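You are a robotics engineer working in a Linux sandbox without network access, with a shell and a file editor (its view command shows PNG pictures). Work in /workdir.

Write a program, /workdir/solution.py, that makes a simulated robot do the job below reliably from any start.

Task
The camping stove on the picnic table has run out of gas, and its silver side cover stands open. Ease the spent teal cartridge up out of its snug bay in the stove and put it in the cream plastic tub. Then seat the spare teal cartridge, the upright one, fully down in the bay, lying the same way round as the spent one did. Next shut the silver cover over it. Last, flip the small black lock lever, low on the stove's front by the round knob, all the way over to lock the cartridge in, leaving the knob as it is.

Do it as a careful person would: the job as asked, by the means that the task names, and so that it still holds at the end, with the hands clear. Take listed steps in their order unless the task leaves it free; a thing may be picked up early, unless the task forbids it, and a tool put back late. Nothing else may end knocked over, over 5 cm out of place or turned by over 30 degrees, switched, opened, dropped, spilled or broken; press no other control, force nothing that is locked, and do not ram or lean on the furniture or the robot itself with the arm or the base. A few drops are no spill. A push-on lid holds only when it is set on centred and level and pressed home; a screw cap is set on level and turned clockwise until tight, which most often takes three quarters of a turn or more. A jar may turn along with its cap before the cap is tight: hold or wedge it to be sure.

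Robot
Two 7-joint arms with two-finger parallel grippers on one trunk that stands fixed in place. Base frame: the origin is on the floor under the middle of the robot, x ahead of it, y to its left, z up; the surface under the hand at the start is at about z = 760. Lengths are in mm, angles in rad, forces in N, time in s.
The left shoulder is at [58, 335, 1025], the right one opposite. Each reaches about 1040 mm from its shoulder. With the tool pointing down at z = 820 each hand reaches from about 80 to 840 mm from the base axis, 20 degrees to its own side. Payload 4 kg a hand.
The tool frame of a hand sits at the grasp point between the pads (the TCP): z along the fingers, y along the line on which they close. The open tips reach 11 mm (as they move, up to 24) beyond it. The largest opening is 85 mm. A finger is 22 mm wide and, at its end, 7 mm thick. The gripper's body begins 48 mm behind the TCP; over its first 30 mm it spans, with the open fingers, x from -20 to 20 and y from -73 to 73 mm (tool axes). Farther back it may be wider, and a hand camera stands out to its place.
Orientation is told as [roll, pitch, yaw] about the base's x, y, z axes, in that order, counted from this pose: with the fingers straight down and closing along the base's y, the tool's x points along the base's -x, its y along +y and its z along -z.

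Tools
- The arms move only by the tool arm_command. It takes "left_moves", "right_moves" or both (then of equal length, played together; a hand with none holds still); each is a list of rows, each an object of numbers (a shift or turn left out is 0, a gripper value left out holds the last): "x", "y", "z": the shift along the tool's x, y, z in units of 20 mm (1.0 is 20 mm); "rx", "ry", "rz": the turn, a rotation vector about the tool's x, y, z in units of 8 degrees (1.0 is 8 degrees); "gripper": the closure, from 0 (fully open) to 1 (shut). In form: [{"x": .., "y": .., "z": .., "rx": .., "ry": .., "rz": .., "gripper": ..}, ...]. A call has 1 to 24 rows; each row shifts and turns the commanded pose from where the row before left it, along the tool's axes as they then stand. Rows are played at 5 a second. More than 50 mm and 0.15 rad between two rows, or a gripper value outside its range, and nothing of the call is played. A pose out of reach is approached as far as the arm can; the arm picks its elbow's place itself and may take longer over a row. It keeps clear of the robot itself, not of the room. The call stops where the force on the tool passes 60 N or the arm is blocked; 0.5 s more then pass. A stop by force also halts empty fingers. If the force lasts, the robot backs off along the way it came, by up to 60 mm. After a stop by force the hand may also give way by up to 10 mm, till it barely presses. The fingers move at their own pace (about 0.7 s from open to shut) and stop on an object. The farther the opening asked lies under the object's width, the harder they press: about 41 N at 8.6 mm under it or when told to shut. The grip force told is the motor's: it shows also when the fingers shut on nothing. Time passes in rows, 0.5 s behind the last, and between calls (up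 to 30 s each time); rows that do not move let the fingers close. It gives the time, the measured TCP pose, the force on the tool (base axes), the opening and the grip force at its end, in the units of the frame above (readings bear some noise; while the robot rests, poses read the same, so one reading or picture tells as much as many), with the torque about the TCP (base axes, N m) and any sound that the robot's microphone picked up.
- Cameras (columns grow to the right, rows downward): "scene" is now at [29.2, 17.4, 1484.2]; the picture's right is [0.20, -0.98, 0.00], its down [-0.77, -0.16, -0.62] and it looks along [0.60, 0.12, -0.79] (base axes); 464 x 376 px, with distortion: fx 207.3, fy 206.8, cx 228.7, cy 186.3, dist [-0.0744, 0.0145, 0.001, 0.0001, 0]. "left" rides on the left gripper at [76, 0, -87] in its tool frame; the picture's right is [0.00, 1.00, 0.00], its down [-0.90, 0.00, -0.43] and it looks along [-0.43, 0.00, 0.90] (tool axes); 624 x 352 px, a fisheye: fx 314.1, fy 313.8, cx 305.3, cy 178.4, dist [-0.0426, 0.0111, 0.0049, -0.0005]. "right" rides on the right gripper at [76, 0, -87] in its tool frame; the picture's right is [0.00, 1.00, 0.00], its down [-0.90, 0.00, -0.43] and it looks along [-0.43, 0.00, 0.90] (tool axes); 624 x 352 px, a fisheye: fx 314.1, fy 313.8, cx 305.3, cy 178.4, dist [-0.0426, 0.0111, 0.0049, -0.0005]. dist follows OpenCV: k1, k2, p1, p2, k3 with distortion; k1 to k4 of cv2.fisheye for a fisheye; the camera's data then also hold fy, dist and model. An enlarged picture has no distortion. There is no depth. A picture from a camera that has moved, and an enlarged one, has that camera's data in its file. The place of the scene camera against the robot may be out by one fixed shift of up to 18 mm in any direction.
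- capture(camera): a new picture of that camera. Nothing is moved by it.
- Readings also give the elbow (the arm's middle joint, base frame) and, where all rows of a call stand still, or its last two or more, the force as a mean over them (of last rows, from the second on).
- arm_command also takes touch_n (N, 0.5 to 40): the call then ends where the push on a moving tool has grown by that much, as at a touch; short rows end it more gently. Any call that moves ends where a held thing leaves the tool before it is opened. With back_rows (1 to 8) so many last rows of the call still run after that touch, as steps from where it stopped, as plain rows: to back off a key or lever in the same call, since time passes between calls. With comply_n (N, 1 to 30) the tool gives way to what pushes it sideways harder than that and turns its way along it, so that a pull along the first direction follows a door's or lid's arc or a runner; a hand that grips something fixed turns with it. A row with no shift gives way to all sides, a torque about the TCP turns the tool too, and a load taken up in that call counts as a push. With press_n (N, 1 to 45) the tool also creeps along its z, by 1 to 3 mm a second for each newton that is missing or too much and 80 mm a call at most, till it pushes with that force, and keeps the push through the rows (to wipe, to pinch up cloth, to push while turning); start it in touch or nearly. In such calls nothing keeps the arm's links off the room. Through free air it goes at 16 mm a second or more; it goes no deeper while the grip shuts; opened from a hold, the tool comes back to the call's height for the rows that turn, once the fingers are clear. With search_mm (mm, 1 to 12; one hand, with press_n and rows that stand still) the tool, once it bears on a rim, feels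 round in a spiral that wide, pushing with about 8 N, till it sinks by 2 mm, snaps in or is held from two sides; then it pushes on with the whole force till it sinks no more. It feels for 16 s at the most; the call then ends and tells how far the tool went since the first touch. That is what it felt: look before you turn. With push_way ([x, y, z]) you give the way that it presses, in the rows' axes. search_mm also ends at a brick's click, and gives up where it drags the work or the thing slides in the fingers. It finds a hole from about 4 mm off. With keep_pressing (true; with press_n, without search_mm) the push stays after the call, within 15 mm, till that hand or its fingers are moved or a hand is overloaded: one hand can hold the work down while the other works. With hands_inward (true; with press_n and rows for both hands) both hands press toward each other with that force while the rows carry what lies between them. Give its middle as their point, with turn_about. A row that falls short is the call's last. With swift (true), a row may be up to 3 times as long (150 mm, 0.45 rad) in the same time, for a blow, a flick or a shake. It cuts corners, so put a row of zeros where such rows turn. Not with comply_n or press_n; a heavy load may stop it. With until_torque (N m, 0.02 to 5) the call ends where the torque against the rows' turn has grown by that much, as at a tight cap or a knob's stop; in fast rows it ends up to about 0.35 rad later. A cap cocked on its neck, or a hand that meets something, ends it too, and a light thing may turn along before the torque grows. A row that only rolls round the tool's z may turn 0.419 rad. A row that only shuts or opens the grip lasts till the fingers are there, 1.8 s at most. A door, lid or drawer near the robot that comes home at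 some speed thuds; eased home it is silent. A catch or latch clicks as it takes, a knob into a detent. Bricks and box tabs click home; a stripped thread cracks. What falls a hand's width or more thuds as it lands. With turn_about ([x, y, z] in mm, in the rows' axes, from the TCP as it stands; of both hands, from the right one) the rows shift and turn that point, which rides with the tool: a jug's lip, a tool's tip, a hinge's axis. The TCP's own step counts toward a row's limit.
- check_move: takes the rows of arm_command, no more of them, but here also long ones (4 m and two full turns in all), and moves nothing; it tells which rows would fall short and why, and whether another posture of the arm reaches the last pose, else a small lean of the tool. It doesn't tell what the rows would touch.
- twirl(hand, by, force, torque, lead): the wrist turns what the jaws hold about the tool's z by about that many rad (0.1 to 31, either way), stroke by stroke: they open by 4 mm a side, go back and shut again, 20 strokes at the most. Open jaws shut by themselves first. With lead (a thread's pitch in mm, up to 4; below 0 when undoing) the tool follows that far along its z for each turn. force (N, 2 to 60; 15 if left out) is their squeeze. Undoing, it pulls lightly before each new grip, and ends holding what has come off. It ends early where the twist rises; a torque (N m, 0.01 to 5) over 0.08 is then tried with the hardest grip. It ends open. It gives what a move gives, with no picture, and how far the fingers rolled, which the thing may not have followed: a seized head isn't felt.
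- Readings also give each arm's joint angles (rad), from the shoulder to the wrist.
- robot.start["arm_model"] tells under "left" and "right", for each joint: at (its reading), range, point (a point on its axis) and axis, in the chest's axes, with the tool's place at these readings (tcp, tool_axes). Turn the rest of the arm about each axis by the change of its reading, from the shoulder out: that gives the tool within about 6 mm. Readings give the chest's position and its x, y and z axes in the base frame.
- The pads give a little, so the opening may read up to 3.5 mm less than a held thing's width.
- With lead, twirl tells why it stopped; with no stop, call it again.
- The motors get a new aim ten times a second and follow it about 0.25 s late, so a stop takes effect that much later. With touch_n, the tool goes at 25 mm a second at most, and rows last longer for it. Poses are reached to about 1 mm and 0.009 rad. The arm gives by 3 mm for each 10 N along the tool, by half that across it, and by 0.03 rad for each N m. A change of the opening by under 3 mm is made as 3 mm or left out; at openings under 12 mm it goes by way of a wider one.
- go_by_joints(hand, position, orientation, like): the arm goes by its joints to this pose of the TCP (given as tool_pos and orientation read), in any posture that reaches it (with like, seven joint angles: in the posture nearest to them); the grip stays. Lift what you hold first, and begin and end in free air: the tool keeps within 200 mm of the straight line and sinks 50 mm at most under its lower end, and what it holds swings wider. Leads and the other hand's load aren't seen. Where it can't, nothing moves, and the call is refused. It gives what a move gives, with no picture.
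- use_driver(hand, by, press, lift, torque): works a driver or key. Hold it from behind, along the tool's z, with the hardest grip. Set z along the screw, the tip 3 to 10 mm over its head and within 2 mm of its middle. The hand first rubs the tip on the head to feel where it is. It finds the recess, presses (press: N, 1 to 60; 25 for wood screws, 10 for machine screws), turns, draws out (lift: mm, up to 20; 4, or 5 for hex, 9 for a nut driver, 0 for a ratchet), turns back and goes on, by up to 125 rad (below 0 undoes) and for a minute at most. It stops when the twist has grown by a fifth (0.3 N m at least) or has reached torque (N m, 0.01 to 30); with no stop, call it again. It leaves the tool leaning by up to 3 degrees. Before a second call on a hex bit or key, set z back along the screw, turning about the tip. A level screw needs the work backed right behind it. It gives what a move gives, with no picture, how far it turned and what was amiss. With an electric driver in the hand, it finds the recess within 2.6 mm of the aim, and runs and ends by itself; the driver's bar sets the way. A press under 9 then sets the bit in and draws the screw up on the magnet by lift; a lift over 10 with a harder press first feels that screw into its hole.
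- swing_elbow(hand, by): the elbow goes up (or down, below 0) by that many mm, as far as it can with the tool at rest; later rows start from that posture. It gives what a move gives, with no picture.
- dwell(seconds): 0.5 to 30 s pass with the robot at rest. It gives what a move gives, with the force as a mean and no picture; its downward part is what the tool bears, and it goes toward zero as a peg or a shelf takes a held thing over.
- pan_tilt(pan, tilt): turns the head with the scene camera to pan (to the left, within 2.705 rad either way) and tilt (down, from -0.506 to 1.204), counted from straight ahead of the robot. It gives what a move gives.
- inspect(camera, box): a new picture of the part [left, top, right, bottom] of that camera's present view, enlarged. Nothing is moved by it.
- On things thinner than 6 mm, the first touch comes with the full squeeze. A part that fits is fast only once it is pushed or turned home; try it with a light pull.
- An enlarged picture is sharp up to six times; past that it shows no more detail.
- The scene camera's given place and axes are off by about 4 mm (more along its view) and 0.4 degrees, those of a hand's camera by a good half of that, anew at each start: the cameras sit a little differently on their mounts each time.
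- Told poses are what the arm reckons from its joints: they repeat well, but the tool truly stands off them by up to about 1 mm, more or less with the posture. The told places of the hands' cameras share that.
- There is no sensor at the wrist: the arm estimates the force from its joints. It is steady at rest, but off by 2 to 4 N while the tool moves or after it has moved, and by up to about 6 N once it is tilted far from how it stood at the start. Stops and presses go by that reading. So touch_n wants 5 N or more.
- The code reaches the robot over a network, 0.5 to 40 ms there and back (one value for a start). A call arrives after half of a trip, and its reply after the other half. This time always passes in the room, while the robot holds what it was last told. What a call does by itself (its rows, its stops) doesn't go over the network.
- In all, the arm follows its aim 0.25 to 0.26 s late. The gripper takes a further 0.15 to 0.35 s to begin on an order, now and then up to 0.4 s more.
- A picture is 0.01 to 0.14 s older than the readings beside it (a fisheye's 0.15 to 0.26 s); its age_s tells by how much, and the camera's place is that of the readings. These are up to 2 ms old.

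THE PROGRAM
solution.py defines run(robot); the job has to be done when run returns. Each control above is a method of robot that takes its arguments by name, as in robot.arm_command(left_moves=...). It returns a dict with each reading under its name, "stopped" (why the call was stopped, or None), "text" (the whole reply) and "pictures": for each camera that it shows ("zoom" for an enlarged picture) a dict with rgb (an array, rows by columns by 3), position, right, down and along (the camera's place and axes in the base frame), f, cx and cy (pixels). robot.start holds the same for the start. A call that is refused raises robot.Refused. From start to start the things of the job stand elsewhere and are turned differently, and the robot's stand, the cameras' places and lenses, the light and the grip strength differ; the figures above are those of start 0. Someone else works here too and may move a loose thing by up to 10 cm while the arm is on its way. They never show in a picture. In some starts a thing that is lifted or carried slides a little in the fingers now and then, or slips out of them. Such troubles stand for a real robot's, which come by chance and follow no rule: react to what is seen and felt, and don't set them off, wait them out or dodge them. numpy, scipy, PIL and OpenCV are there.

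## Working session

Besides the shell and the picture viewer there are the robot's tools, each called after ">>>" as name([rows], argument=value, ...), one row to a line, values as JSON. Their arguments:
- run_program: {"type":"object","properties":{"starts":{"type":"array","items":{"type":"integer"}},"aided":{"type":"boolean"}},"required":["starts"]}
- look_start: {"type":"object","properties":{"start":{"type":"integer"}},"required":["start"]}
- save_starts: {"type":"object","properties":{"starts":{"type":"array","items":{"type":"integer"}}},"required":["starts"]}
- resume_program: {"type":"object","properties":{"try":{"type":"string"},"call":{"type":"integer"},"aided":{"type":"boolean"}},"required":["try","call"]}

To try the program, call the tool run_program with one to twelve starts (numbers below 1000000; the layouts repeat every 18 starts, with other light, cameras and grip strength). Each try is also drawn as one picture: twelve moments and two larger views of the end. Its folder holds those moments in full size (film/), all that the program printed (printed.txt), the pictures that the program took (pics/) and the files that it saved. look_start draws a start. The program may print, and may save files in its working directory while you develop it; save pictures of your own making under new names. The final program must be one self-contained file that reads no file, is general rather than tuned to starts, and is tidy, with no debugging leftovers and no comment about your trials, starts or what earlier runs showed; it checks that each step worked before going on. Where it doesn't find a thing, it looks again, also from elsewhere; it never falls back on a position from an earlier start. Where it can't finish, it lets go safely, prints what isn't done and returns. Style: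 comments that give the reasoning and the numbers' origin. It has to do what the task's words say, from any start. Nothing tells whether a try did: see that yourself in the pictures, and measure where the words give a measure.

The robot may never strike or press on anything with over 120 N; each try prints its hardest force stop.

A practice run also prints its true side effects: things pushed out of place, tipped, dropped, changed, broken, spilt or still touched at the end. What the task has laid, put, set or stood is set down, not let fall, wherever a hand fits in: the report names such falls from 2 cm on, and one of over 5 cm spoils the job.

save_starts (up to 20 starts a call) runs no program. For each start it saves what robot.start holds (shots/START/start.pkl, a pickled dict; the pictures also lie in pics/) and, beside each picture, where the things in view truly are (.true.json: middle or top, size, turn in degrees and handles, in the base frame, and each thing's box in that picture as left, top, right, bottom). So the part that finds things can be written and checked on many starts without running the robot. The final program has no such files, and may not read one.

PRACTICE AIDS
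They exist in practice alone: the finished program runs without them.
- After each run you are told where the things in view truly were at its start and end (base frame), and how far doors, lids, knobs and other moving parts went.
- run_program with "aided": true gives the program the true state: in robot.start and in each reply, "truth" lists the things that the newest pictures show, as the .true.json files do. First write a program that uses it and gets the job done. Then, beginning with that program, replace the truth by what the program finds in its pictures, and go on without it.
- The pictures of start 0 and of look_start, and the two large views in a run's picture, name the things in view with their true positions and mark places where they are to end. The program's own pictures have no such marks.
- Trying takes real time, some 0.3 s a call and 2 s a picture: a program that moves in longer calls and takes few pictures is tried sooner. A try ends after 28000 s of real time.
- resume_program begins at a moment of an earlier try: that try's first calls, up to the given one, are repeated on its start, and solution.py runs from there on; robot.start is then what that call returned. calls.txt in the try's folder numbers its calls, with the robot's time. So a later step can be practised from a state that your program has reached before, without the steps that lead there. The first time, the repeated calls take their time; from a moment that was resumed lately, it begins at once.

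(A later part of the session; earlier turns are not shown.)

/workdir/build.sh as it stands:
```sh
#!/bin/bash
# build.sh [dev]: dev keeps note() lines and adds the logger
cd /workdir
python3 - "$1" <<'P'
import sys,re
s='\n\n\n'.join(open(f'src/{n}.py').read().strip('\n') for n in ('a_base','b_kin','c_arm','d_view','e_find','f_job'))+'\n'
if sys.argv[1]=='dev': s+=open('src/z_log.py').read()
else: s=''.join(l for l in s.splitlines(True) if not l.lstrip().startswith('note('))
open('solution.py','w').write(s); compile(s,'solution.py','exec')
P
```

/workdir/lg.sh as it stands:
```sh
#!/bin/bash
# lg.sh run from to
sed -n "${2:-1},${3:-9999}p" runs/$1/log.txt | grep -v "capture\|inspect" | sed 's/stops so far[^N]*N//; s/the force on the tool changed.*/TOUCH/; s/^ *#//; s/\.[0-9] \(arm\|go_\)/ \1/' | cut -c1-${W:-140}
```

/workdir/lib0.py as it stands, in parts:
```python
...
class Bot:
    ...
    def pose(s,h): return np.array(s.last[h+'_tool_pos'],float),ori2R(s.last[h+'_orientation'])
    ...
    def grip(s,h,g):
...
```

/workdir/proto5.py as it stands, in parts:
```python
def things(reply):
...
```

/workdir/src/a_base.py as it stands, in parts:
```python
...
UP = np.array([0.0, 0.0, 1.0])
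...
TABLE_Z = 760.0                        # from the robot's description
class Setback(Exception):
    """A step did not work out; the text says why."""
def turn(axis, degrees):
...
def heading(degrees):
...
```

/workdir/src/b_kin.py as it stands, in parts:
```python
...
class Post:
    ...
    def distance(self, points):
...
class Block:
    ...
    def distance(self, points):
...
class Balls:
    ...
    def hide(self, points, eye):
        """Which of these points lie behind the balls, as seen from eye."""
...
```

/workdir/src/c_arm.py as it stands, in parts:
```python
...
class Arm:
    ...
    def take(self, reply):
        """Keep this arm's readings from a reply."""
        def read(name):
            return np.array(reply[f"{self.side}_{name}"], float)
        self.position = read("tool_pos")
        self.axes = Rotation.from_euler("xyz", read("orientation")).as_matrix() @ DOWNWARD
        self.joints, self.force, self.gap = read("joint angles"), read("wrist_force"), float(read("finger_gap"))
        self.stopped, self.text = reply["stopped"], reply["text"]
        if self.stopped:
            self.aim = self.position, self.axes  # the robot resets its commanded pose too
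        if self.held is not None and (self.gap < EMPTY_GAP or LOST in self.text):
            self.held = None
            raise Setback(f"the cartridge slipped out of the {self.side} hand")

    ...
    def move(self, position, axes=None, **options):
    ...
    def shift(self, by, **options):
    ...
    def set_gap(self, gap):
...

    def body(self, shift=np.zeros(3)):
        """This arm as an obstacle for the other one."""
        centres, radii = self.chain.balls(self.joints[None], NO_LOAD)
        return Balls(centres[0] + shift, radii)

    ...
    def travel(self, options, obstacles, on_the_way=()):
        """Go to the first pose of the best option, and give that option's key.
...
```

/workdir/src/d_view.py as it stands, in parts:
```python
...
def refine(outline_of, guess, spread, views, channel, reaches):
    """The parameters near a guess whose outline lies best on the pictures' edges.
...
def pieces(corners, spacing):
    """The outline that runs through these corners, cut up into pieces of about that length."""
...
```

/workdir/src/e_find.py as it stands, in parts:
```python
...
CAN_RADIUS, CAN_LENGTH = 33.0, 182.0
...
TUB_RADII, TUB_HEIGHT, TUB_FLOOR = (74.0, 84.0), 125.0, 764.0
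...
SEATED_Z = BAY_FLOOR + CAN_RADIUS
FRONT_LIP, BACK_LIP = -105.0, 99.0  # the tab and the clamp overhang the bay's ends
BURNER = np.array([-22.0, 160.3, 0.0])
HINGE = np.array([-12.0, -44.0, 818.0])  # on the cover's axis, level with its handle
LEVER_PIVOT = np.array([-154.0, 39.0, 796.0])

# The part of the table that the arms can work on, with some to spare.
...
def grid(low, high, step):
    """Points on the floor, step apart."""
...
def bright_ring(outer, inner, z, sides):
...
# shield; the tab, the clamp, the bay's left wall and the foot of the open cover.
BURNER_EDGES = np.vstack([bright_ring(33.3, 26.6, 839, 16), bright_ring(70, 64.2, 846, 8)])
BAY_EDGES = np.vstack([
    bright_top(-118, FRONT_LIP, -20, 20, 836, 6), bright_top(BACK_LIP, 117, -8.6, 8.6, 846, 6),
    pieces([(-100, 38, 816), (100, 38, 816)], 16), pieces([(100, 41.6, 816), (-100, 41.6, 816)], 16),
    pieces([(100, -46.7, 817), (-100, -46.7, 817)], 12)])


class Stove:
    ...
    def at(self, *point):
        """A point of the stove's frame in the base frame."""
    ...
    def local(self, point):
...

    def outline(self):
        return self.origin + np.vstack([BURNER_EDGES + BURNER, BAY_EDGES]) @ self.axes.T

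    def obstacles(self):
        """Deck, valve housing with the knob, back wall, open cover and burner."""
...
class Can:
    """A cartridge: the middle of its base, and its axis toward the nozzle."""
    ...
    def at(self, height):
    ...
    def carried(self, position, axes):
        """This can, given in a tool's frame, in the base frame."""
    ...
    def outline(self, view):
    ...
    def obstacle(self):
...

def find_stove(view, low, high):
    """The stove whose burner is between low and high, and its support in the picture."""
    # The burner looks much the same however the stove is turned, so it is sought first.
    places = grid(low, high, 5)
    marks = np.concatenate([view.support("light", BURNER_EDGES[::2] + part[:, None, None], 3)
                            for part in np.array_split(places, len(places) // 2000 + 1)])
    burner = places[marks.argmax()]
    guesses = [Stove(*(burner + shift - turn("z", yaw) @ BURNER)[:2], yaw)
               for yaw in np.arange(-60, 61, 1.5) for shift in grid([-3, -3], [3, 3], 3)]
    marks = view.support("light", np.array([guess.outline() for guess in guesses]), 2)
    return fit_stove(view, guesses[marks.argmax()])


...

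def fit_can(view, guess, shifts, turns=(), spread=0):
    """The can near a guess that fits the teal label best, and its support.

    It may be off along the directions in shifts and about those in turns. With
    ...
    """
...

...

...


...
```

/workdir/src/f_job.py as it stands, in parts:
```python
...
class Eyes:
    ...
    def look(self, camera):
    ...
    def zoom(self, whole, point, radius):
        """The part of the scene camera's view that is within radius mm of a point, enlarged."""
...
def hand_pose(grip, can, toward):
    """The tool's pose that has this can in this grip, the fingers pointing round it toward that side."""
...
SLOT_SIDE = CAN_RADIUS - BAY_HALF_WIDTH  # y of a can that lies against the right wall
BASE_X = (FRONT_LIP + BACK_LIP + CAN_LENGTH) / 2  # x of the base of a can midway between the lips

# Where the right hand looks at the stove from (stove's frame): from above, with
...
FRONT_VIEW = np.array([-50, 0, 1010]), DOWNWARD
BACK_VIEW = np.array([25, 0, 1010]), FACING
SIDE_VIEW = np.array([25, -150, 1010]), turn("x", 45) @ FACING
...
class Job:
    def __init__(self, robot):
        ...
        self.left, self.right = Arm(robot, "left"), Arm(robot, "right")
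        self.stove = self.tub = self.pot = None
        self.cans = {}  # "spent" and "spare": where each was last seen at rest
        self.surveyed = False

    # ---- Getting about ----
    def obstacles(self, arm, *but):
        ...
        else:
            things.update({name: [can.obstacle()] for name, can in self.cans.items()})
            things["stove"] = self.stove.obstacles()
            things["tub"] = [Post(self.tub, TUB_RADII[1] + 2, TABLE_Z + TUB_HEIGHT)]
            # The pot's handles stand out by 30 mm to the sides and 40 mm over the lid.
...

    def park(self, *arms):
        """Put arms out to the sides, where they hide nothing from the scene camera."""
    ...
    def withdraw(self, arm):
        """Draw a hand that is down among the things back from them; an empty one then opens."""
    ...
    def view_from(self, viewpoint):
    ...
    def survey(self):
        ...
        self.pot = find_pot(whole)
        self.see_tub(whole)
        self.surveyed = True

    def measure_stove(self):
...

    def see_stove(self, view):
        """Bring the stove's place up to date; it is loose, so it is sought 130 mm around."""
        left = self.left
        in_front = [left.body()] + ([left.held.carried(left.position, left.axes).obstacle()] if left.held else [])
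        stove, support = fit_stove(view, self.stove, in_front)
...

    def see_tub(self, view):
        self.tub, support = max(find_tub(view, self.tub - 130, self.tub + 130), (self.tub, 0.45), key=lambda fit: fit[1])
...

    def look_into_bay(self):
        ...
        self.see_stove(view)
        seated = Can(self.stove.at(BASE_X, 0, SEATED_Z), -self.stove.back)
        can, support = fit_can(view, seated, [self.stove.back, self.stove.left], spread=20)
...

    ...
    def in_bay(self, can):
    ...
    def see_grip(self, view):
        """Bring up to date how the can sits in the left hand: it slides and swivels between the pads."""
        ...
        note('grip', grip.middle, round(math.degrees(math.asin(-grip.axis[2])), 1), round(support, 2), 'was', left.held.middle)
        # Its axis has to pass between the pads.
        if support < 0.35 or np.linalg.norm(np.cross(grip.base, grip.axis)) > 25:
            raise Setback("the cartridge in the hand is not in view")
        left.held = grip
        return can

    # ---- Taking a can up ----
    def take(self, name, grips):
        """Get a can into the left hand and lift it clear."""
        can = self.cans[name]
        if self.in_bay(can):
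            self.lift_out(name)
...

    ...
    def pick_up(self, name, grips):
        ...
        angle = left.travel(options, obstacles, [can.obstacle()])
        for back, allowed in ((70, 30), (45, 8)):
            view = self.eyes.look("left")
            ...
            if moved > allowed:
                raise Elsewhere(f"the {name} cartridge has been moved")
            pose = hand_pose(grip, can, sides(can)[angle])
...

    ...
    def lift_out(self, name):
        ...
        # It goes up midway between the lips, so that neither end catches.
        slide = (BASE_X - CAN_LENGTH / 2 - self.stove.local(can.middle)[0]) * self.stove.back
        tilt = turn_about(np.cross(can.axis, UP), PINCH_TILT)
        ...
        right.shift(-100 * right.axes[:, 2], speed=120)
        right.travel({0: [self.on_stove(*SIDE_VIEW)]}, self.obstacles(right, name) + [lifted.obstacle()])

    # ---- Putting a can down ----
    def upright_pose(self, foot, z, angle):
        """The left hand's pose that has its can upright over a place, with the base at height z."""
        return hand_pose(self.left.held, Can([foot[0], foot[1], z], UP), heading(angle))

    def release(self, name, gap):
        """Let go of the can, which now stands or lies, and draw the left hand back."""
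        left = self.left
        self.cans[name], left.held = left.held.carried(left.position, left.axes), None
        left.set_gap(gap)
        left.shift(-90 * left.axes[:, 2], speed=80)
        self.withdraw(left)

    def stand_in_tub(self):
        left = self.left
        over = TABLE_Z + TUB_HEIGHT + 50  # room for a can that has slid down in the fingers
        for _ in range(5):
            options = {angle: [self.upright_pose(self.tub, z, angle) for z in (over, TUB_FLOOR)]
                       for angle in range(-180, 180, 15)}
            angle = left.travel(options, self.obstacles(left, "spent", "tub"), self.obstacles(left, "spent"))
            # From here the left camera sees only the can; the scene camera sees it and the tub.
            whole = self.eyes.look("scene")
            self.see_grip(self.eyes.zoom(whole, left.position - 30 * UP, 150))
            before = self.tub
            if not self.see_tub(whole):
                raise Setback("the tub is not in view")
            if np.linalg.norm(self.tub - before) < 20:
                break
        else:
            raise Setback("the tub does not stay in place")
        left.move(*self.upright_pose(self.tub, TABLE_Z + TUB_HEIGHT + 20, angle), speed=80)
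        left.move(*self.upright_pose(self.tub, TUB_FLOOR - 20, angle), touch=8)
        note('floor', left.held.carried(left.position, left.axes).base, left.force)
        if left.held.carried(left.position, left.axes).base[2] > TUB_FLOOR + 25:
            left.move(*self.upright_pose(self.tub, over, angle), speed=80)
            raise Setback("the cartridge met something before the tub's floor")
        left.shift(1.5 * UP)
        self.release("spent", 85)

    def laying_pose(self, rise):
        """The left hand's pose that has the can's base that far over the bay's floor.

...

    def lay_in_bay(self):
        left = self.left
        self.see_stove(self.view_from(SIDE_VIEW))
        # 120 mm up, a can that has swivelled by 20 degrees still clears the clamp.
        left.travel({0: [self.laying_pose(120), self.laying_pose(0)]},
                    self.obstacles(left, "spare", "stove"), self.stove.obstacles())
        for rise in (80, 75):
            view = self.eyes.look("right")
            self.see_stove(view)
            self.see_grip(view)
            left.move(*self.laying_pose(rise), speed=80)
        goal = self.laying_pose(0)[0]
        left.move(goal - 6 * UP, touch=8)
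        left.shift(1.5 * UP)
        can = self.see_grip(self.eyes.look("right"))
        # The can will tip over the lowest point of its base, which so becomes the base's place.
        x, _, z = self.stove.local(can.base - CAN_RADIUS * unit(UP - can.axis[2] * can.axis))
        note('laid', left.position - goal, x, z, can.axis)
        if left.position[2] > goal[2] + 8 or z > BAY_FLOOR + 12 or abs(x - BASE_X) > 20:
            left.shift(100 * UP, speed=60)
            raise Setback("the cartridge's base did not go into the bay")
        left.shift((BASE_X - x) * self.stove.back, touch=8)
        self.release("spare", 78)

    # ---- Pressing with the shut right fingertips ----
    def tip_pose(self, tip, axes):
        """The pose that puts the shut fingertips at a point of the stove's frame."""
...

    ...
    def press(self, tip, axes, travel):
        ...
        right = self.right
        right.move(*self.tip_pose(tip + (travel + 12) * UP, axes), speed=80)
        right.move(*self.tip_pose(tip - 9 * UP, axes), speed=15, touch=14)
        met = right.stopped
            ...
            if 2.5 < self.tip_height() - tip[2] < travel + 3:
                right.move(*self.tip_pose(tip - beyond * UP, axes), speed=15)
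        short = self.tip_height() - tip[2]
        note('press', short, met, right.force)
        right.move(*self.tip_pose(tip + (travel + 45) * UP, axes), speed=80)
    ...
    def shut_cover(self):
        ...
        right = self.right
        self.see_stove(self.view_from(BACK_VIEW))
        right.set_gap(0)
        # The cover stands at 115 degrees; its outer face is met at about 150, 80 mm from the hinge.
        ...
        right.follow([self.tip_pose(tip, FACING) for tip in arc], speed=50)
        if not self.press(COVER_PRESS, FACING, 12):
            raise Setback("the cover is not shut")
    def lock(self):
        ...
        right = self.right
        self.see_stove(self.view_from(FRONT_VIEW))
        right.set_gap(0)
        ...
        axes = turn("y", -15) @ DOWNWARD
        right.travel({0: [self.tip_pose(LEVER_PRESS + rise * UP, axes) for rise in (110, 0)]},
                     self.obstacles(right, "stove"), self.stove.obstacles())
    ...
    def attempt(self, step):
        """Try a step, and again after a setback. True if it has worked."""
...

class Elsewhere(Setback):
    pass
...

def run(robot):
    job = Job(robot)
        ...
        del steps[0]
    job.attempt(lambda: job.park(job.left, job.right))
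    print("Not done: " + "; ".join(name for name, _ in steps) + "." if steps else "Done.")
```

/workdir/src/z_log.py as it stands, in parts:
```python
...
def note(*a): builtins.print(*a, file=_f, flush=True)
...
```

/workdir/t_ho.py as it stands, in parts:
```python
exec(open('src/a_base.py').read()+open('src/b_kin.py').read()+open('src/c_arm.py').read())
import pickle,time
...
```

```bash
cd /workdir; W=125 ./lg.sh 021_start25 25 | grep -v "go_ " | awk 'NR<=32 || NR>=52' | head -100
```

```text
     TRUE car[504, -52, 809] y-90 t90 in r[-3, 0, 22]
pinch 0 [-0.16  0.37  1.04]
21 33 arm r 506.8 -49.1 831.8 o 5 0 180 F 1.0 2.6 4.0 gap 64.0 25
25 44 arm r 511.4 -50.8 874.0 o 5 -12 180 F -0.5 0.3 -4.8 gap 64.0 24
     TRUE car[504, -53, 852] y-92 t78 in r[-2, 0, 23]
26 47 arm l 459.4 -51.7 868.2 o -17 -31 12 F 0.1 0.4 1.2 gap 85.2 0
27 49 arm l 459.0 -51.5 868.2 o -18 -31 12 F -0.2 0.7 1.7 gap 65.7 25
28 50 arm r 511.6 -51.0 874.2 o 5 -12 180 F -0.4 0.2 -0.2 gap 85.2 0
     TRUE car[503, -53, 846] y-94 t72 in l[-26, 1, 41]
29 51 arm r 532.6 -41.5 971.5 o 5 -12 180 F 0.4 0.6 -0.8 gap 85.2 0
     TRUE car[503, -53, 847] y-94 t71 in l[-26, 1, 41]
     TRUE car[503, -53, 846] y-94 t71 in l[-25, 1, 42]
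31 56 arm l 459.2 -51.8 892.4 o -17 -31 12 F 0.1 -0.7 -2.5 gap 65.3 24
     TRUE car[502, -55, 870] y-97 t68 in l[-24, 1, 42]
32 57 arm l 459.0 -51.2 978.3 o -17 -31 12 F 0.2 -0.7 -3.3 gap 65.3 23
     TRUE car[501, -55, 955] y-97 t67 in l[-22, 0, 43]
     TRUE car[390, 7, 1098] y-86 t30 in l[-22, 0, 43]
     TRUE car[458, 369, 1025] y-27 t11 in l[-23, 1, 43]
     TRUE car[458, 368, 1025] y-27 t11 in l[-23, 1, 44]
grip [-21.36   0.    44.42] 55.6 0.84 was [-29.7   0.   35.7]
tub [458.03 378.54   0.  ] 0.93
38 66 arm l 458.6 386.0 1044.8 o 1 34 90 F -0.7 1.0 -2.7 gap 65.3 24
     TRUE car[457, 380, 996] y-27 t1 in l[-23, 1, 44]
39 72 arm l 456.9 385.0 903.9 o 1 34 90 F 0.0 -0.1 -2.4 gap 65.3 23  TOUCH
     TRUE car[456, 379, 856] y-27 t1 in l[-22, 1, 43]
floor [455.86 377.37 764.19] [ 0.  -0.1 -2.4]
40 73 arm l 457.4 385.3 905.3 o 1 34 90 F 0.9 -0.7 -2.8 gap 65.3 23
     TRUE car[457, 380, 857] y-27 t1 in l[-23, 0, 43]
41 74 arm l 457.4 385.3 905.5 o 0 34 90 F 0.4 -0.6 0.5 gap 84.8 0
     TRUE car[455, 380, 855] y-27 t0
42 76 arm l 458.1 436.4 979.7 o 0 34 90 F -0.4 -0.9 0.3 gap 84.8 0
tub [458.29 378.62   0.  ] 1.0
     TRUE car[510, -47, 939] y156 t68 in l[-18, 0, 28]
stove [ 0.34 -0.2   0.04] 0.66
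grip [-16.8    0.    28.05] 45.6 0.9 was [-13.93   0.    19.75]
67 110 arm l 473.8 -47.0 917.3 o 0 -36 0 F -0.3 -0.6 -1.2 gap 65.3 24
     TRUE car[504, -47, 905] y139 t80 in l[-17, 0, 28]
     TRUE car[504, -47, 905] y139 t79 in l[-17, 0, 28]
stove [-0.26  0.5  -0.08] 0.67
grip [-17.78   0.    27.64] 46.2 0.84 was [-16.8    0.    28.05]
70 112 arm l 472.7 -46.2 913.1 o 0 -36 -1 F -0.7 -0.4 -1.8 gap 65.3 25
     TRUE car[503, -47, 900] y140 t79 in l[-17, 0, 28]
71 116 arm l 473.7 -46.7 836.7 o 0 -36 -1 F 1.4 -0.6 -0.7 gap 65.3 24  TOUCH
     TRUE car[504, -47, 824] y137 t80 in l[-17, 0, 28]
72 117 arm l 473.4 -46.3 837.6 o 0 -36 -1 F 0.4 0.0 -1.6 gap 65.3 24
     TRUE car[504, -47, 825] y138 t80 in l[-18, 0, 28]
     TRUE car[504, -47, 825] y138 t79 in l[-17, 0, 28]
grip [-18.11   0.    27.36] 46.3 0.58 was [-17.78   0.    27.64]
laid [ 0.47  0.13 -0.51] 81.38798517494146 776.6954978818483 [-0.98  0.01  0.18]
75 118 arm l 480.1 -46.4 837.8 o 0 -35 -1 F 1.2 0.1 -2.0 gap 65.3 24
     TRUE car[511, -47, 825] y138 t79 in l[-18, 0, 28]
76 120 arm l 480.0 -46.5 838.0 o 0 -35 -1 F 0.8 0.2 1.4 gap 78.0 0
     TRUE car[511, -47, 809] y90 t90
77 121 arm l 428.1 -45.8 911.9 o 0 -35 -1 F 0.9 0.1 0.3 gap 78.0 0
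78 123 arm l 382.5 -45.8 976.9 o 0 -35 -1 F -0.1 -0.9 0.6 gap 78.0 0
79 124 arm l 382.4 -45.7 976.9 o 0 -35 -1 F -0.2 -1.1 0.7 gap 85.2 0
stove [ 0.7  -0.62  0.18] 0.89
bay [ 95.77   1.29 809.  ] 0.91
located spare [511.48 -46.   809.  ] [-1.  0.  0.]
85 135 arm r 531.1 -46.9 1010.0 o 0 0 180 F -1.4 -2.4 -0.8 gap 0.0 19
86 137 arm r 510.9 -45.8 888.5 o 0 0 180 F 0.8 1.5 0.5 gap 0.0 19
87 140 arm r 510.6 -45.4 865.6 o 0 0 180 F -0.8 -0.8 1.9 gap 0.0 16  TOUCH
     TRUE car[511, -47, 808] y90 t90
press -0.8646105985853865 stopped in row 11 (right hand): TOUCH
88 142 arm r 511.6 -46.4 921.7 o 0 0 180 F -1.5 0.4 -1.5 gap 0.0 19
89 143 arm r 511.9 -47.0 1001.4 o 0 0 180 F -0.3 -0.2 -1.6 gap 0.0 19
90 145 arm r 511.8 -46.8 1001.2 o 0 0 180 F -0.2 -0.1 -1.5 gap 85.2 0
stove [ 0.18 -0.06  0.09] 0.89
94 149 arm r 532.2 -47.3 1010.0 o 0 0 180 F -0.5 0.8 -0.5 gap 0.0 19
95 150 arm r 494.4 -191.8 987.9 o 0 0 180 F -0.7 0.2 -0.4 gap 0.0 20
96 152 arm r 495.1 -191.5 932.7 o 0 0 180 F 0.2 0.7 1.9 gap 0.0 20
97 154 arm r 495.3 -191.6 887.6 o 0 0 180 F -0.1 -0.5 2.1 gap 0.0 20
98 159 arm r 495.1 -34.9 898.7 o 0 0 180 F -0.2 -0.8 1.1 gap 0.0 20
99 160 arm r 495.6 -25.9 898.9 o 0 0 180 F -1.6 -0.1 -1.2 gap 0.0 20
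100 163 arm r 496.3 -25.1 875.1 o 0 0 180 F 0.2 1.3 2.0 gap 0.0 20 heard: thud  TOUCH
press -0.764561669380555 stopped in row 11 (right hand): TOUCH
101 165 arm r 494.4 -25.3 932.7 o 0 0 180 F 0.8 0.5 -0.4 gap 0.0 19
102 166 arm r 494.2 -25.7 1012.5 o 0 0 180 F -0.1 0.1 -1.8 gap 0.0 20
103 168 arm r 494.3 -25.8 1012.5 o 0 0 180 F -0.1 0.0 -1.5 gap 84.8 0
stove [ 0.56 -0.39  0.18] 0.46
107 180 arm r 456.9 -47.1 1010.1 o 0 0 0 F -0.8 -0.3 -0.1 gap 0.0 17
109 184 arm r 326.1 -8.3 848.3 o 0 -15 0 F -2.1 0.8 0.3 gap 0.0 17
110 187 arm r 325.0 -8.6 815.9 o 0 -16 0 F -2.9 1.5 1.4 gap 0.0 17 heard: click  TOUCH
     TRUE car[486, -47, 809] y90 t90
press 0.02825758294318348 stopped in row 14 (right hand): TOUCH
111 189 arm r 327.0 -7.8 881.5 o 0 -15 0 F -2.6 0.6 -2.9 gap 0.0 18
112 190 arm r 307.2 -7.5 958.4 o 0 -15 0 F -0.9 1.2 -1.9 gap 0.0 17
113 192 arm r 307.3 -7.3 958.3 o 0 -15 0 F -0.8 1.2 -2.0 gap 85.2 0
Done.
```

```bash
cd /workdir && python3 - <<'E'
p='src/e_find.py'; s=open(p).read()
s=s.replace('''BURNER_EDGES = np.vstack([bright_ring(33.3, 26.6, 839, 16), bright_ring(70, 64.2, 846, 8)])''','''BURNER_EDGES = BURNER + np.vstack([bright_ring(33.3, 26.6, 839, 16), bright_ring(70, 64.2, 846, 8)])''')
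s=s.replace('''    pieces([(100, -46.7, 817), (-100, -46.7, 817)], 12)])
''','''    pieces([(100, -46.7, 817), (-100, -46.7, 817)], 12)])
ALL_EDGES = np.vstack([BURNER_EDGES, BAY_EDGES])
''')
s=s.replace('''    def outline(self):
        return self.origin + np.vstack([BURNER_EDGES + BURNER, BAY_EDGES]) @ self.axes.T''','''    def outline(self, edges=ALL_EDGES):
        return self.origin + edges @ self.axes.T''')
a=s.index('def find_stove('); b=s.index('def fit_can(')
s=s[:a]+'''def find_stove(view, near, radius, edges):
    """The stove that is within a radius of where it was thought to be, and its support in the picture."""
    # The burner looks much the same however the stove is turned, so it is sought first.
    shifts = grid([-radius] * 2, [radius] * 2, 5)
    marks = view.support("light", near.outline(BURNER_EDGES[::2]) + shifts[:, None, None], 3)
    burner = near.at(BURNER) + shifts[marks.argmax()]
    guesses = [Stove(*(burner + shift - turn("z", yaw) @ BURNER)[:2], yaw)
               for yaw in near.pose[2] + np.arange(-22.5, 23, 1.5) for shift in grid([-3, -3], [3, 3], 3)]
    marks = view.support("light", np.array([guess.outline(edges) for guess in guesses]), 2)
    return fit_stove(view, guesses[marks.argmax()], edges)


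def fit_stove(view, guess, edges):
    """The stove near a guess that fits the picture best by these edges, and its support."""
    stove = Stove(*refine(lambda pose, _: Stove(*pose).outline(edges), guess.pose, [5, 5, 2], [view], "light", (5, 3, 2)))
    return stove, view.support("light", stove.outline(edges), 2)


'''+s[b:]
s=s.replace('''LEVER_PIVOT = np.array([-154.0, 39.0, 796.0])
''','''COVER_TOP = np.array([-12.0, 22.0, 851.4])  # on the shut cover, toward its free edge
LEVER_END = np.array([-175.0, 40.0, 792.3])  # on the lever's end when it is down at its stop
''')
open(p,'w').write(s)

p='src/f_job.py'; s=open(p).read()
a=s.index('    def see_stove('); b=s.index('    def see_tub(')
s=s[:a]+'''    def see_stove(self, view, edges=ALL_EDGES):
        """Bring the stove's place up to date; it is loose, so it is sought 130 mm around."""
        left = self.left
        for thing in [left.body()] + ([left.carried().obstacle()] if left.held else []):
            edges = edges[~thing.hide(self.stove.outline(edges)[:, 0], view.eye)]
        if len(edges) < 15:
            raise Setback("the stove is hidden")
        stove, support = fit_stove(view, self.stove, edges)
        if support < 0.6:
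            stove, support = max((stove, support), find_stove(view, self.stove, 130, edges), key=lambda fit: fit[1])
        note('stove', stove.pose - self.stove.pose, round(support, 2), len(edges))
        if support < 0.4:
            raise Setback("the stove is not in view")
        self.stove = stove

'''+s[b:]
s=s.replace("left.held.carried(left.position, left.axes)","left.carried()")
s=s.replace('''        self.surveyed = False
''','''        self.in_hand = None  # which of them was taken up last
        self.surveyed = False
''',1)
s=s.replace('''            things.update({name: [can.obstacle()] for name, can in self.cans.items()})
''','''            things.update({name: [can.obstacle()] for name, can in self.cans.items()
                           if name != self.in_hand or self.left.held is None})
''')
s=s.replace('''        can = self.cans[name]
        if self.in_bay(can):''','''        self.in_hand = name
        if self.in_bay(self.cans[name]):''')
s=s.replace("for back, allowed in ((70, 30), (45, 8)):","for back, allowed in ((70, 35), (45, 20)):").replace("raise Elsewhere(","raise Setback(")
s=s.replace("self.obstacles(right, name) + [lifted.obstacle()]","self.obstacles(right) + [lifted.obstacle()]")
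a=s.index('    # ---- Putting a can down'); b=s.index('    def laying_pose(')
s=s[:a]+'''    # ---- Putting a can down ----
    def release(self, gap):
        """Let go of the can, which now stands or lies, and draw the left hand back."""
        left = self.left
        self.cans[self.in_hand], left.held = left.carried(), None
        left.set_gap(gap)
        left.shift(-90 * left.axes[:, 2], speed=80)
        self.withdraw(left)

    def upright_pose(self, foot, z, angle):
        """The left hand's pose that has its can upright over a place, with the base at height z."""
        return hand_pose(self.left.held, Can([foot[0], foot[1], z], UP), heading(angle))

    def bring_over(self, foot, angles):
        """Carry the can upright over a place, with the fingers heading one of these ways. Gives that way."""
        options = {angle: [self.upright_pose(foot, z, angle) for z in (HOVER_Z, TABLE_Z)] for angle in angles}
        return self.left.travel(options, self.obstacles(self.left, "tub"), self.obstacles(self.left))

    def stand(self, foot, floor, angle):
        """Lower the can till its base touches, and let go if that was on the floor."""
        left = self.left
        left.move(*self.upright_pose(foot, HOVER_Z - 30, angle), speed=80)
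        left.move(*self.upright_pose(foot, floor - 20, angle), touch=8)
        note('floor', left.carried().base, left.force)
        if left.carried().base[2] > floor + 25:
            left.move(*self.upright_pose(foot, HOVER_Z, angle), speed=80)
            raise Setback("the cartridge met something on its way down")
        self.release(85)

    def stand_in_tub(self):
        angles = range(-180, 180, 15)
        for _ in range(5):
            angle, aimed_at = self.bring_over(self.tub, angles), self.tub
            # From here the left camera sees only the can; the scene camera sees it and the tub.
            whole = self.eyes.look("scene")
            if not (self.see_tub(whole) and self.see_grip(self.eyes.zoom(whole, self.left.carried().middle, 150))):
                # The arm may be in the way, so it comes from another side.
                angles = [other for other in angles if heading(other) @ heading(angle) < 0.8]
            elif np.linalg.norm(self.tub - aimed_at) < 20:
                return self.stand(self.tub, TUB_FLOOR, angle)
        raise Setback("the cartridge is not seen over the tub")

    def let_go(self):
        """Stand a can that is still in the hand on the freest spot between the things, which is on the table."""
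        if self.left.held:
            corners = np.array([self.stove.at(BURNER), self.tub, self.spare_place])
            spots = np.random.default_rng(0).dirichlet([1, 1, 1], 300) @ corners * [1, 1, 0] + SEATED_Z * UP
            room = np.min([thing.distance(spots) for thing in self.obstacles(self.left, "arm", "room")], 0)
            spot = spots[room.argmax()]
            self.stand(spot, TABLE_Z, self.bring_over(spot, range(-180, 180, 15)))

'''+s[b:]
s=s.replace('''        self.see_tub(whole)
        self.surveyed = True''','''        self.see_tub(whole)
        self.spare_place = self.cans["spare"].base
        self.surveyed = True''')
s=s.replace("self.stove = self.tub = self.pot = None","self.stove = self.tub = self.pot = self.spare_place = None")
s=s.replace('''        # Its axis has to pass between the pads.
        if support < 0.35 or np.linalg.norm(np.cross(grip.base, grip.axis)) > 25:
            raise Setback("the cartridge in the hand is not in view")
        left.held = grip
        return can
''','''        # Its axis has to pass between the pads.
        seen = support > 0.35 and np.linalg.norm(np.cross(grip.base, grip.axis)) < 25
        if seen:
            left.held = grip
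        return seen
''')
a=s.index('    def lay_in_bay('); b=s.index('    # ---- Pressing with')
s=s[:a]+'''    def lay_in_bay(self):
        """Lower the can into the bay base first, watched from the side by the right hand."""
        left = self.left
        self.see_stove(self.view_from(SIDE_VIEW))
        # 120 mm up, a can that has swivelled by 20 degrees still clears the clamp.
        left.travel({0: [self.laying_pose(120), self.laying_pose(0)]}, self.obstacles(left, "stove"), self.stove.obstacles())
        for rise in (80, 75):
            view = self.eyes.look("right")
            self.see_stove(view)
            if not self.see_grip(view):
                raise Setback("the cartridge in the hand is not in view")
            left.move(*self.laying_pose(rise), speed=80)
        goal = self.laying_pose(0)[0]
        left.move(goal - 6 * UP, touch=8)
        self.see_grip(self.eyes.look("right"))
        # Let go, the can sinks level with its middle straight down.
        x, _, z = self.stove.local(left.carried().middle)
        note('laid', left.position - goal, x, z, left.carried().axis)
        if z > SEATED_Z + 24 or abs(x - MIDDLE_X) > 9:
            left.shift(100 * UP, speed=60)
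            raise Setback("the cartridge did not go into the bay")
        self.release(78)

'''+s[b:]
s=s.replace('''BASE_X = (FRONT_LIP + BACK_LIP + CAN_LENGTH) / 2  # x of the base of a can midway between the lips
''','''MIDDLE_X = (FRONT_LIP + BACK_LIP) / 2  # x of a can that is midway between the lips
HOVER_Z = TABLE_Z + TUB_HEIGHT + 50  # a carried can's base clears the tub even if it has slid
''')
s=s.replace("self.stove.at(BASE_X, 0, SEATED_Z)","self.stove.at(MIDDLE_X + CAN_LENGTH / 2, 0, SEATED_Z)").replace("(BASE_X - CAN_LENGTH / 2 - self","(MIDDLE_X - self")
s=s.replace('''speed=15, touch=14)''','''speed=8, touch=14)''').replace('''right.move(*self.tip_pose(tip - beyond * UP, axes), speed=15)''','''right.move(*self.tip_pose(tip - beyond * UP, axes), speed=8, touch=40)''')
s=s.replace("(travel + 12) * UP","(travel + 8) * UP").replace("note('press', short, met, right.force)","note('press', round(short, 1), bool(met), right.force)")
s=s.replace('''        self.see_stove(self.view_from(BACK_VIEW))
        right.set_gap(0)''','''        self.see_stove(self.view_from(BACK_VIEW), BURNER_EDGES)
        right.set_gap(0)''').replace("self.see_stove(self.view_from(FRONT_VIEW))","self.see_stove(self.view_from(FRONT_VIEW), BURNER_EDGES)")
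s=s.replace("COVER_PRESS","COVER_TOP").replace("LEVER_PRESS","LEVER_END")
a=s.index('class Elsewhere'); b=s.index('def run(')
s=s[:a]+s[b:]
s=s.replace('''    job.attempt(lambda: job.park(job.left, job.right))''','''    job.attempt(job.let_go)
    job.attempt(lambda: job.park(job.left, job.right))''')
open(p,'w').write(s)

p='src/c_arm.py'; s=open(p).read()
s=s.replace('''    def body(self''','''    def carried(self):
        """The can in the hand, in the base frame."""
        return self.held.carried(self.position, self.axes)

    def body(self''')
open(p,'w').write(s)
E
./build.sh dev
```

```text
(no output)
```

>>> run_program(starts=[2,4,5,8], aided=true)

```text
start 2: the program ran to its end; ended at 224 s after 125 calls; force stops 0; side effects: none; picture: runs/022_start2/film.png
truly, at the start (base frame, mm): butane cartridge middle [519.0, -191.0, 809.0], turned -90.0 degrees; mixing tub middle [553.0, 364.0, 823.0], turned 125.0 degrees; butane cartridge middle [748.0, 236.0, 851.0], turned 99.0 degrees; cartridge bay top [522.0, -186.0, 776.0], turned -90.0 degrees; cartridge cover middle [523.0, -275.0, 847.0], turned to 115.0 degrees (shut 0.0, open 115.0); cartridge lock lever middle [354.0, -147.0, 802.0], turned to 0.0 degrees (shut 0.0, open 50.0); stove knob middle [359.0, -193.0, 816.0], turned to 0.0 degrees (shut 0.0, open 160.0); butane stove middle [508.0, -66.0, 807.0], turned -90.0 degrees; cartridge clamp middle [637.0, -186.0, 816.0], slid to 0.0 (shut 0.0, open 43.0); pot lid middle [790.0, 35.0, 927.0], turned -135.0 degrees
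truly, at the end (base frame, mm): butane cartridge middle [551.0, 364.0, 855.0], turned -27.0 degrees; mixing tub middle [553.0, 364.0, 823.0], turned 125.0 degrees; butane cartridge middle [501.0, -188.0, 809.0], turned -91.0 degrees; cartridge cover middle [523.0, -185.0, 846.0], turned to -0.0 degrees (shut 0.0, open 115.0); cartridge lock lever middle [354.0, -147.0, 790.0], turned to 50.0 degrees (shut 0.0, open 50.0)
truly, parts that move: cartridge cover turns from 0 (shut) to 115 (open) degrees: 115 at the start, -0 to 115 on the way, -0 at the end; cartridge lock lever turns from 0 (shut) to 50 (open) degrees: 0 at the start, 0 to 50 on the way, 50 at the end; stove knob turns from 0 (shut) to 160 (open) degrees: 0 at the start, 0 to 0 on the way, 0 at the end; cartridge clamp slides from 0 (shut) to 43 (open) mm: 0 at the start, 0 to 43 on the way, 43 at the end
Setback: the cover is not shut.
Done.

start 4: the program ran to its end; ended at 321 s after 180 calls; force stops 0; side effects: none; picture: runs/022_start4/film.png
truly, at the start (base frame, mm): butane cartridge middle [554.0, -127.0, 809.0], turned -90.0 degrees; mixing tub middle [543.0, 408.0, 823.0], turned -110.0 degrees; butane cartridge middle [749.0, 302.0, 851.0], turned 18.0 degrees; cartridge bay top [557.0, -122.0, 776.0], turned -90.0 degrees; cartridge cover middle [558.0, -211.0, 847.0], turned to 115.0 degrees (shut 0.0, open 115.0); cartridge lock lever middle [389.0, -83.0, 802.0], turned to 0.0 degrees (shut 0.0, open 50.0); stove knob middle [394.0, -129.0, 816.0], turned to 0.0 degrees (shut 0.0, open 160.0); butane stove middle [543.0, -2.0, 807.0], turned -90.0 degrees; cartridge clamp middle [672.0, -122.0, 816.0], slid to 0.0 (shut 0.0, open 43.0); pot lid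 middle [825.0, 99.0, 927.0], turned -135.0 degrees
truly, at the end (base frame, mm): butane cartridge middle [545.0, 409.0, 855.0], turned -12.0 degrees; mixing tub middle [543.0, 408.0, 823.0], turned -110.0 degrees; butane cartridge middle [555.0, -126.0, 809.0], turned -90.0 degrees; cartridge bay top [557.0, -122.0, 776.0], turned -90.0 degrees; cartridge cover middle [558.0, -121.0, 846.0], turned to -0.0 degrees (shut 0.0, open 115.0); cartridge lock lever middle [389.0, -83.0, 802.0], turned to 0.2 degrees (shut 0.0, open 50.0)
truly, parts that move: cartridge cover turns from 0 (shut) to 115 (open) degrees: 115 at the start, -0 to 115 on the way, -0 at the end; cartridge lock lever turns from 0 (shut) to 50 (open) degrees: 0 at the start, 0 to 0.2 on the way, 0.2 at the end; stove knob turns from 0 (shut) to 160 (open) degrees: 0 at the start, 0 to 0 on the way, 0 at the end; cartridge clamp slides from 0 (shut) to 43 (open) mm: 0 at the start, 0 to 0.2 on the way, 0.1 at the end
Setback: the cover is not shut.
Setback: the cover is not shut.
Setback: the cover is not shut.
Setback: the cover is not shut.
Setback: the cover is not shut.
Setback: the cover is not shut.
Setback: the cover is not shut.
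Not done: shut the cover; flip the lock lever.

start 5: the program ran to its end; ended at 354 s after 189 calls; force stops 0; side effects: none; picture: runs/022_start5/film.png
truly, at the start (base frame, mm): butane cartridge middle [504.0, -122.0, 809.0], turned -90.0 degrees; mixing tub middle [492.0, 395.0, 823.0], turned -6.0 degrees; butane cartridge middle [712.0, 370.0, 851.0], turned -10.0 degrees; cartridge bay top [507.0, -117.0, 776.0], turned -90.0 degrees; cartridge cover middle [508.0, -206.0, 847.0], turned to 115.0 degrees (shut 0.0, open 115.0); cartridge lock lever middle [339.0, -78.0, 802.0], turned to 0.0 degrees (shut 0.0, open 50.0); stove knob middle [344.0, -124.0, 816.0], turned to 0.0 degrees (shut 0.0, open 160.0); butane stove middle [493.0, 3.0, 807.0], turned -90.0 degrees; cartridge clamp middle [622.0, -117.0, 816.0], slid to 0.0 (shut 0.0, open 43.0); pot lid middle [775.0, 104.0, 927.0], turned -135.0 degrees
truly, at the end (base frame, mm): butane cartridge middle [489.0, 397.0, 855.0], turned -27.0 degrees; mixing tub middle [492.0, 395.0, 823.0], turned -6.0 degrees; butane cartridge middle [487.0, -118.0, 809.0], turned -90.0 degrees; cartridge bay top [507.0, -117.0, 776.0], turned -90.0 degrees; cartridge cover middle [508.0, -116.0, 846.0], turned to -0.0 degrees (shut 0.0, open 115.0); cartridge lock lever middle [339.0, -78.0, 790.0], turned to 50.0 degrees (shut 0.0, open 50.0)
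truly, parts that move: cartridge cover turns from 0 (shut) to 115 (open) degrees: 115 at the start, -0 to 115 on the way, -0 at the end; cartridge lock lever turns from 0 (shut) to 50 (open) degrees: 0 at the start, 0 to 50 on the way, 50 at the end; stove knob turns from 0 (shut) to 160 (open) degrees: 0 at the start, 0 to 0 on the way, 0 at the end; cartridge clamp slides from 0 (shut) to 43 (open) mm: 0 at the start, 0 to 43 on the way, 43 at the end
Setback: the cover is not shut.
Setback: the cover is not shut.
Setback: the cover is not shut.
Setback: the cover is not shut.
Setback: the cover is not shut.
Setback: the cover is not shut.
Done.

start 8: the program ran to its end; ended at 354 s after 196 calls; force stops 0; side effects: none; picture: runs/022_start8/film.png
truly, at the start (base frame, mm): butane cartridge middle [454.0, 42.0, 809.0], turned -90.0 degrees; mixing tub middle [400.0, 588.0, 823.0], turned -22.0 degrees; butane cartridge middle [670.0, 513.0, 851.0], turned -70.0 degrees; cartridge bay top [457.0, 47.0, 776.0], turned -90.0 degrees; cartridge cover middle [458.0, -42.0, 847.0], turned to 115.0 degrees (shut 0.0, open 115.0); cartridge lock lever middle [289.0, 86.0, 802.0], turned to 0.0 degrees (shut 0.0, open 50.0); stove knob middle [294.0, 40.0, 816.0], turned to 0.0 degrees (shut 0.0, open 160.0); cartridge clamp middle [572.0, 47.0, 816.0], slid to 0.0 (shut 0.0, open 43.0); butane stove middle [443.0, 167.0, 807.0], turned -90.0 degrees; pot lid middle [725.0, 268.0, 927.0], turned -135.0 degrees
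truly, at the end (base frame, mm): butane cartridge middle [399.0, 590.0, 855.0], turned 3.0 degrees; mixing tub middle [400.0, 588.0, 823.0], turned -22.0 degrees; butane cartridge middle [457.0, 51.0, 809.0], turned 89.0 degrees; cartridge cover middle [457.0, 47.0, 846.0], turned to -0.0 degrees (shut 0.0, open 115.0); cartridge lock lever middle [289.0, 86.0, 802.0], turned to 0.1 degrees (shut 0.0, open 50.0)
truly, parts that move: cartridge cover turns from 0 (shut) to 115 (open) degrees: 115 at the start, -0 to 115 on the way, -0 at the end; cartridge lock lever turns from 0 (shut) to 50 (open) degrees: 0 at the start, 0 to 0.1 on the way, 0.1 at the end; stove knob turns from 0 (shut) to 160 (open) degrees: 0 at the start, 0 to 0 on the way, 0 at the end; cartridge clamp slides from 0 (shut) to 43 (open) mm: 0 at the start, 0 to 0.1 on the way, 0.1 at the end
Setback: the cover is not shut.
Setback: the cover is not shut.
Setback: the cover is not shut.
Setback: the cover is not shut.
Setback: the cover is not shut.
Setback: the cover is not shut.
Setback: the cover is not shut.
Not done: shut the cover; flip the lock lever.
```

```bash
cd /workdir && for s in 2 4 5 8; do echo == $s; grep -h "^press\|^pinch\|^laid\|^floor\|^grip\|^pick\|^stove\|REFUSED\|heard" runs/022_start$s/log.txt | sed 's/.*heard/heard/; s/.*REFUSED.*/REF/; s/the force on.*//; s/was .*//' | cut -c1-90 | tr -s ' ' | tr '\n' ';' | cut -c1-1300; echo; done; grep -B4 "^press" runs/022_start4/log.txt | sed -n 6,18p | cut -c1-130
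```

```text
== 2
stove [-23.81 4.74 -0.14] 0.92 151;stove [-1.37 -2.58 0.07] 0.86 151;stove [ 0.01 -0.07 0.03] 0.87 151;stove [ 0.01 0.07 -0.01] 0.87 151;pinch 0 [ 0.68 1.79 -0.16];grip [-15.94 0. 50.91] 61.5 0.83 ;floor [551.5 361.86 761.34] [ 0.1 -0.6 -6.1];pick [751.25 237.97 851. ] [0. 0. 1.] 0.87;pick [750.88 239.01 851. ] [0. 0. 1.] 0.8;stove [-0.5 0.29 -0.17] 0.66 151;stove [-0.32 -0.27 0.37] 0.61 71;grip [-10.66 -0. 22.25] 34.5 0.76 ;stove [ 0.15 0.52 -0.22] 0.64 87;grip [-12.98 -0. 20.72] 34.7 0.71 ;grip [-12.78 -0. 20.67] 32.7 0.34 ;laid [-0.76 -0.6 -1.89] -3.0897353777068615 822.4360883545628 [-0.99 0. 0.17];stove [ 0.28 -0.3 -0.01] 0.86 151;press -1.4 True [1.5 1.5 0.7];stove [-0.54 -0.8 -0.39] 0.81 80;press -1.7 False [-1.3 -0.2 12.7];stove [0.36 0.01 0.18] 0.86 80;press -1.1 True [2.4 1.2 3. ];stove [-1.67 -0.01 -0.62] 0.86 80;heard: click ;press -1.1 True [ 1.2 -0.1 -1.2];

== 4
stove [-37.79 -1.48 0.2 ] 0.61 151;stove [2.76 9.27 0.4 ] 0.74 151;stove [0.43 0.02 0.16] 0.9 151;stove [-0.27 -0.03 -0.09] 0.9 151;pinch 0 [-0.24 1.82 -0.46];grip [-2.99 -0. 61.06] 79.0 0.86 ;floor [546.12 406.76 761.21] [-1.1 -0.9 -2.4];pick [749.68 302.08 851. ] [0. 0. 1.] 0.83;pick [749.68 301.76 851. ] [0. 0. 1.] 0.77;stove [-0.32 0.33 -0.18] 0.74 151;stove [ 0.19 -0.73 0.27] 0.73 71;grip [-14.52 0. 19.09] 34.7 0.84 ;stove [ 0.14 1.01 -0.4 ] 0.69 85;grip [-14.78 -0. 19.36] 34.6 0.81 ;grip [-15.37 -0. 18.9 ] 33.7 0.46 ;laid [ 0.77 -1.69 -1.89] -1.3934717114416948 824.7300812159843 [-0.99 0.01 0.17];stove [-0.36 -0.34 0.15] 0.89 151;press -1.4 True [ 0.5 -1. 0.9];stove [-0.68 -0.53 -0.15] 0.83 80;heard: thud;press -1.9 False [-2.2 -0.9 11. ];stove [-1.32 -0.12 -0.49] 0.84 80;press -1.8 False [-3.6 -2. 10.1];stove [0.89 0.42 0.34] 0.83 80;press -2.0 False [-2.2 -3. 10.8];stove [-0.46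 -0.26 -0.23] 0.83 80;press -1.6 False [-0.6 -2.1 11.3];stove [0.27 0.09 0.16] 0.83 80;press -1.6 False [-1.4 -2.3 9.7];stove [ 0.5 -0.2 0.13] 0.83 80;press -1.5 False [-3.3 -2.9 9.5];stove [-0.98 0.14 -0.27] 0.82 80;press -1.7 False [-2. -2.4 11.2];

== 5
stove [-25.05 -2.21 -0.1 ] 0.9 151;stove [ 0.21 0.83 -0.43] 0.87 151;stove [0.14 0.06 0.06] 0.86 151;stove [-0. -0.07 -0.01] 0.85 151;pinch 0 [0.5 1.43 0.24];grip [-22.51 0. 55.7 ] 58.6 0.86 ;floor [490.33 395.77 761.91] [-1.2 -1. -2.2];pick [711.15 371.71 851. ] [0. 0. 1.] 0.92;pick [710.69 372.22 851. ] [0. 0. 1.] 0.88;stove [ 0.28 0.84 -0.2 ] 0.68 151;stove [-0.25 -0.11 0.32] 0.65 71;grip [-13.22 0. 22.2 ] 35.3 0.79 ;stove [ 0.2 0.36 -0.32] 0.61 86;grip [-13.11 0. 22.13] 35.2 0.72 ;grip [-13.67 0. 22.16] 33.9 0.45 ;laid [ 0.12 -1.2 -1.71] -1.520052227465768 822.1398934702295 [-0.99 0. 0.14];stove [-0.17 -1.17 0.23] 0.84 151;press -1.1 True [ 0. 1.1 -0.2];stove [-0.95 -0.35 -0.37] 0.78 80;press -1.3 False [-1.2 -0.9 11.6];stove [-1.36 0.05 -0.41] 0.8 80;press -1.3 False [-2.7 -2.2 11.4];stove [ 0.72 -0.34 0.27] 0.78 80;press -1.3 False [-2.4 -1.4 11.3];stove [ 0.02 0.16 -0.11] 0.78 80;press -1.2 False [-1.5 -0.5 9.3];stove [-0.06 -0.03 -0.06] 0.78 80;press -1.4 False [-2.6 -1.2 10.7];stove [-0.32 -0.12 -0.15] 0.77 80;press -1.4 False [-2.9 -0.9 10.7];stove [-0.36 0.09 -0.03] 0.8 80;press -1.0 True [-0.4 -0.9 1.3];stove [0.66 0.19 0.42] 0.82 80;heard: click ;press -0.6 True [-0.8 -1.2 1.3];

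== 8
stove [-23.14 1.3 0.26] 0.84 151;stove [3.47 0.74 0.35] 0.77 151;stove [ 0.02 -0.02 -0. ] 0.85 151;stove [-0.01 -0.07 0.02] 0.86 151;pinch 0 [0.2 1.48 0.64];grip [-4.6 -0. 43.83] 16.9 0.35 ;REF;REF;REF;REF;REF;REF;REF;REF;grip [-5.24 -0. 53.38] 71.8 0.81 ;floor [400.18 587.37 762.65] [-0.4 1. -2.6];pick [671.02 513.97 851. ] [0. 0. 1.] 0.87;pick [671.37 512.58 851. ] [0. 0. 1.] 0.84;stove [-1.97 -1.93 -0.41] 0.66 151;stove [-0.16 0.67 0.44] 0.6 71;grip [-15.58 0. 19.58] 34.1 0.83 ;stove [ 0.22 -0.22 -0.32] 0.56 86;grip [-15.76 0. 20.13] 33.5 0.8 ;grip [-15.97 0. 19.58] 33.3 0.45 ;laid [ 0.48 -0.28 -1.02] -2.007913014154825 824.6549813900161 [-0.98 -0. 0.18];stove [1.26 0.83 0.1 ] 0.76 151;press -0.2 True [0.3 0.3 2.5];stove [-1.43 -0.36 -0.45] 0.77 80;heard: thud;press -1.0 False [-1.1 -1. 14. ];stove [-1.43 -0.37 -0.45] 0.78 80;press -0.8 False [-1.5 -1.4 10.6];stove [0.22 0.18 0.02] 0.79 80;press -0.9 False [-1.7 -0.4 13.2];stove [-0.13 0.11 0.05] 0.78 80;press -0.7 False [-0.3 -0.8 14.8];stove [ 0.77 -0.05 0.27] 0.77 80;press -0.7 False [-2.5 -0.2 11.1];stove [-0.06 -0.23 -0.13] 0.78 80;press -0.9 False [-0.9 -1.5 11. ];stove [-0.38 0.17 -0.05] 0.78 80;press -0.8 False [-0.1 -0.5 11.5];

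--
  #95 157.3 arm r 543.2 -265.5 887.3 o 0 0 180 F 0.1 -0.6 0.7 gap 0.0 16
  #96 162.6 arm r 544.2 -109.3 898.1 o 0 0 180 F -0.1 1.4 -0.9 gap 0.0 17
  #97 163.3 arm r 544.2 -99.5 895.4 o 0 0 180 F 0.1 -1.2 -0.7 gap 0.0 18
  #98 167.7 arm r 544.6 -99.2 874.0 o 0 1 180 F -2.2 -0.9 11.0 gap 0.0 11 heard: thud
press -1.9 False [-2.2 -0.9 11. ]
--
  #108 181.3 arm r 540.2 -266.2 887.5 o 0 0 179 F 0.2 0.2 0.0 gap 0.0 18
  #109 186.6 arm r 542.4 -109.3 898.6 o 0 0 179 F -0.2 -0.3 0.4 gap 0.0 18
  #110 187.3 arm r 542.3 -99.8 895.1 o 0 0 179 F 0.2 -1.3 -0.1 gap 0.0 17
  #111 191.7 arm r 543.0 -99.2 874.1 o 0 0 179 F -3.6 -2.0 10.1 gap 0.0 12
press -1.8 False [-3.6 -2.  10.1]
--
```

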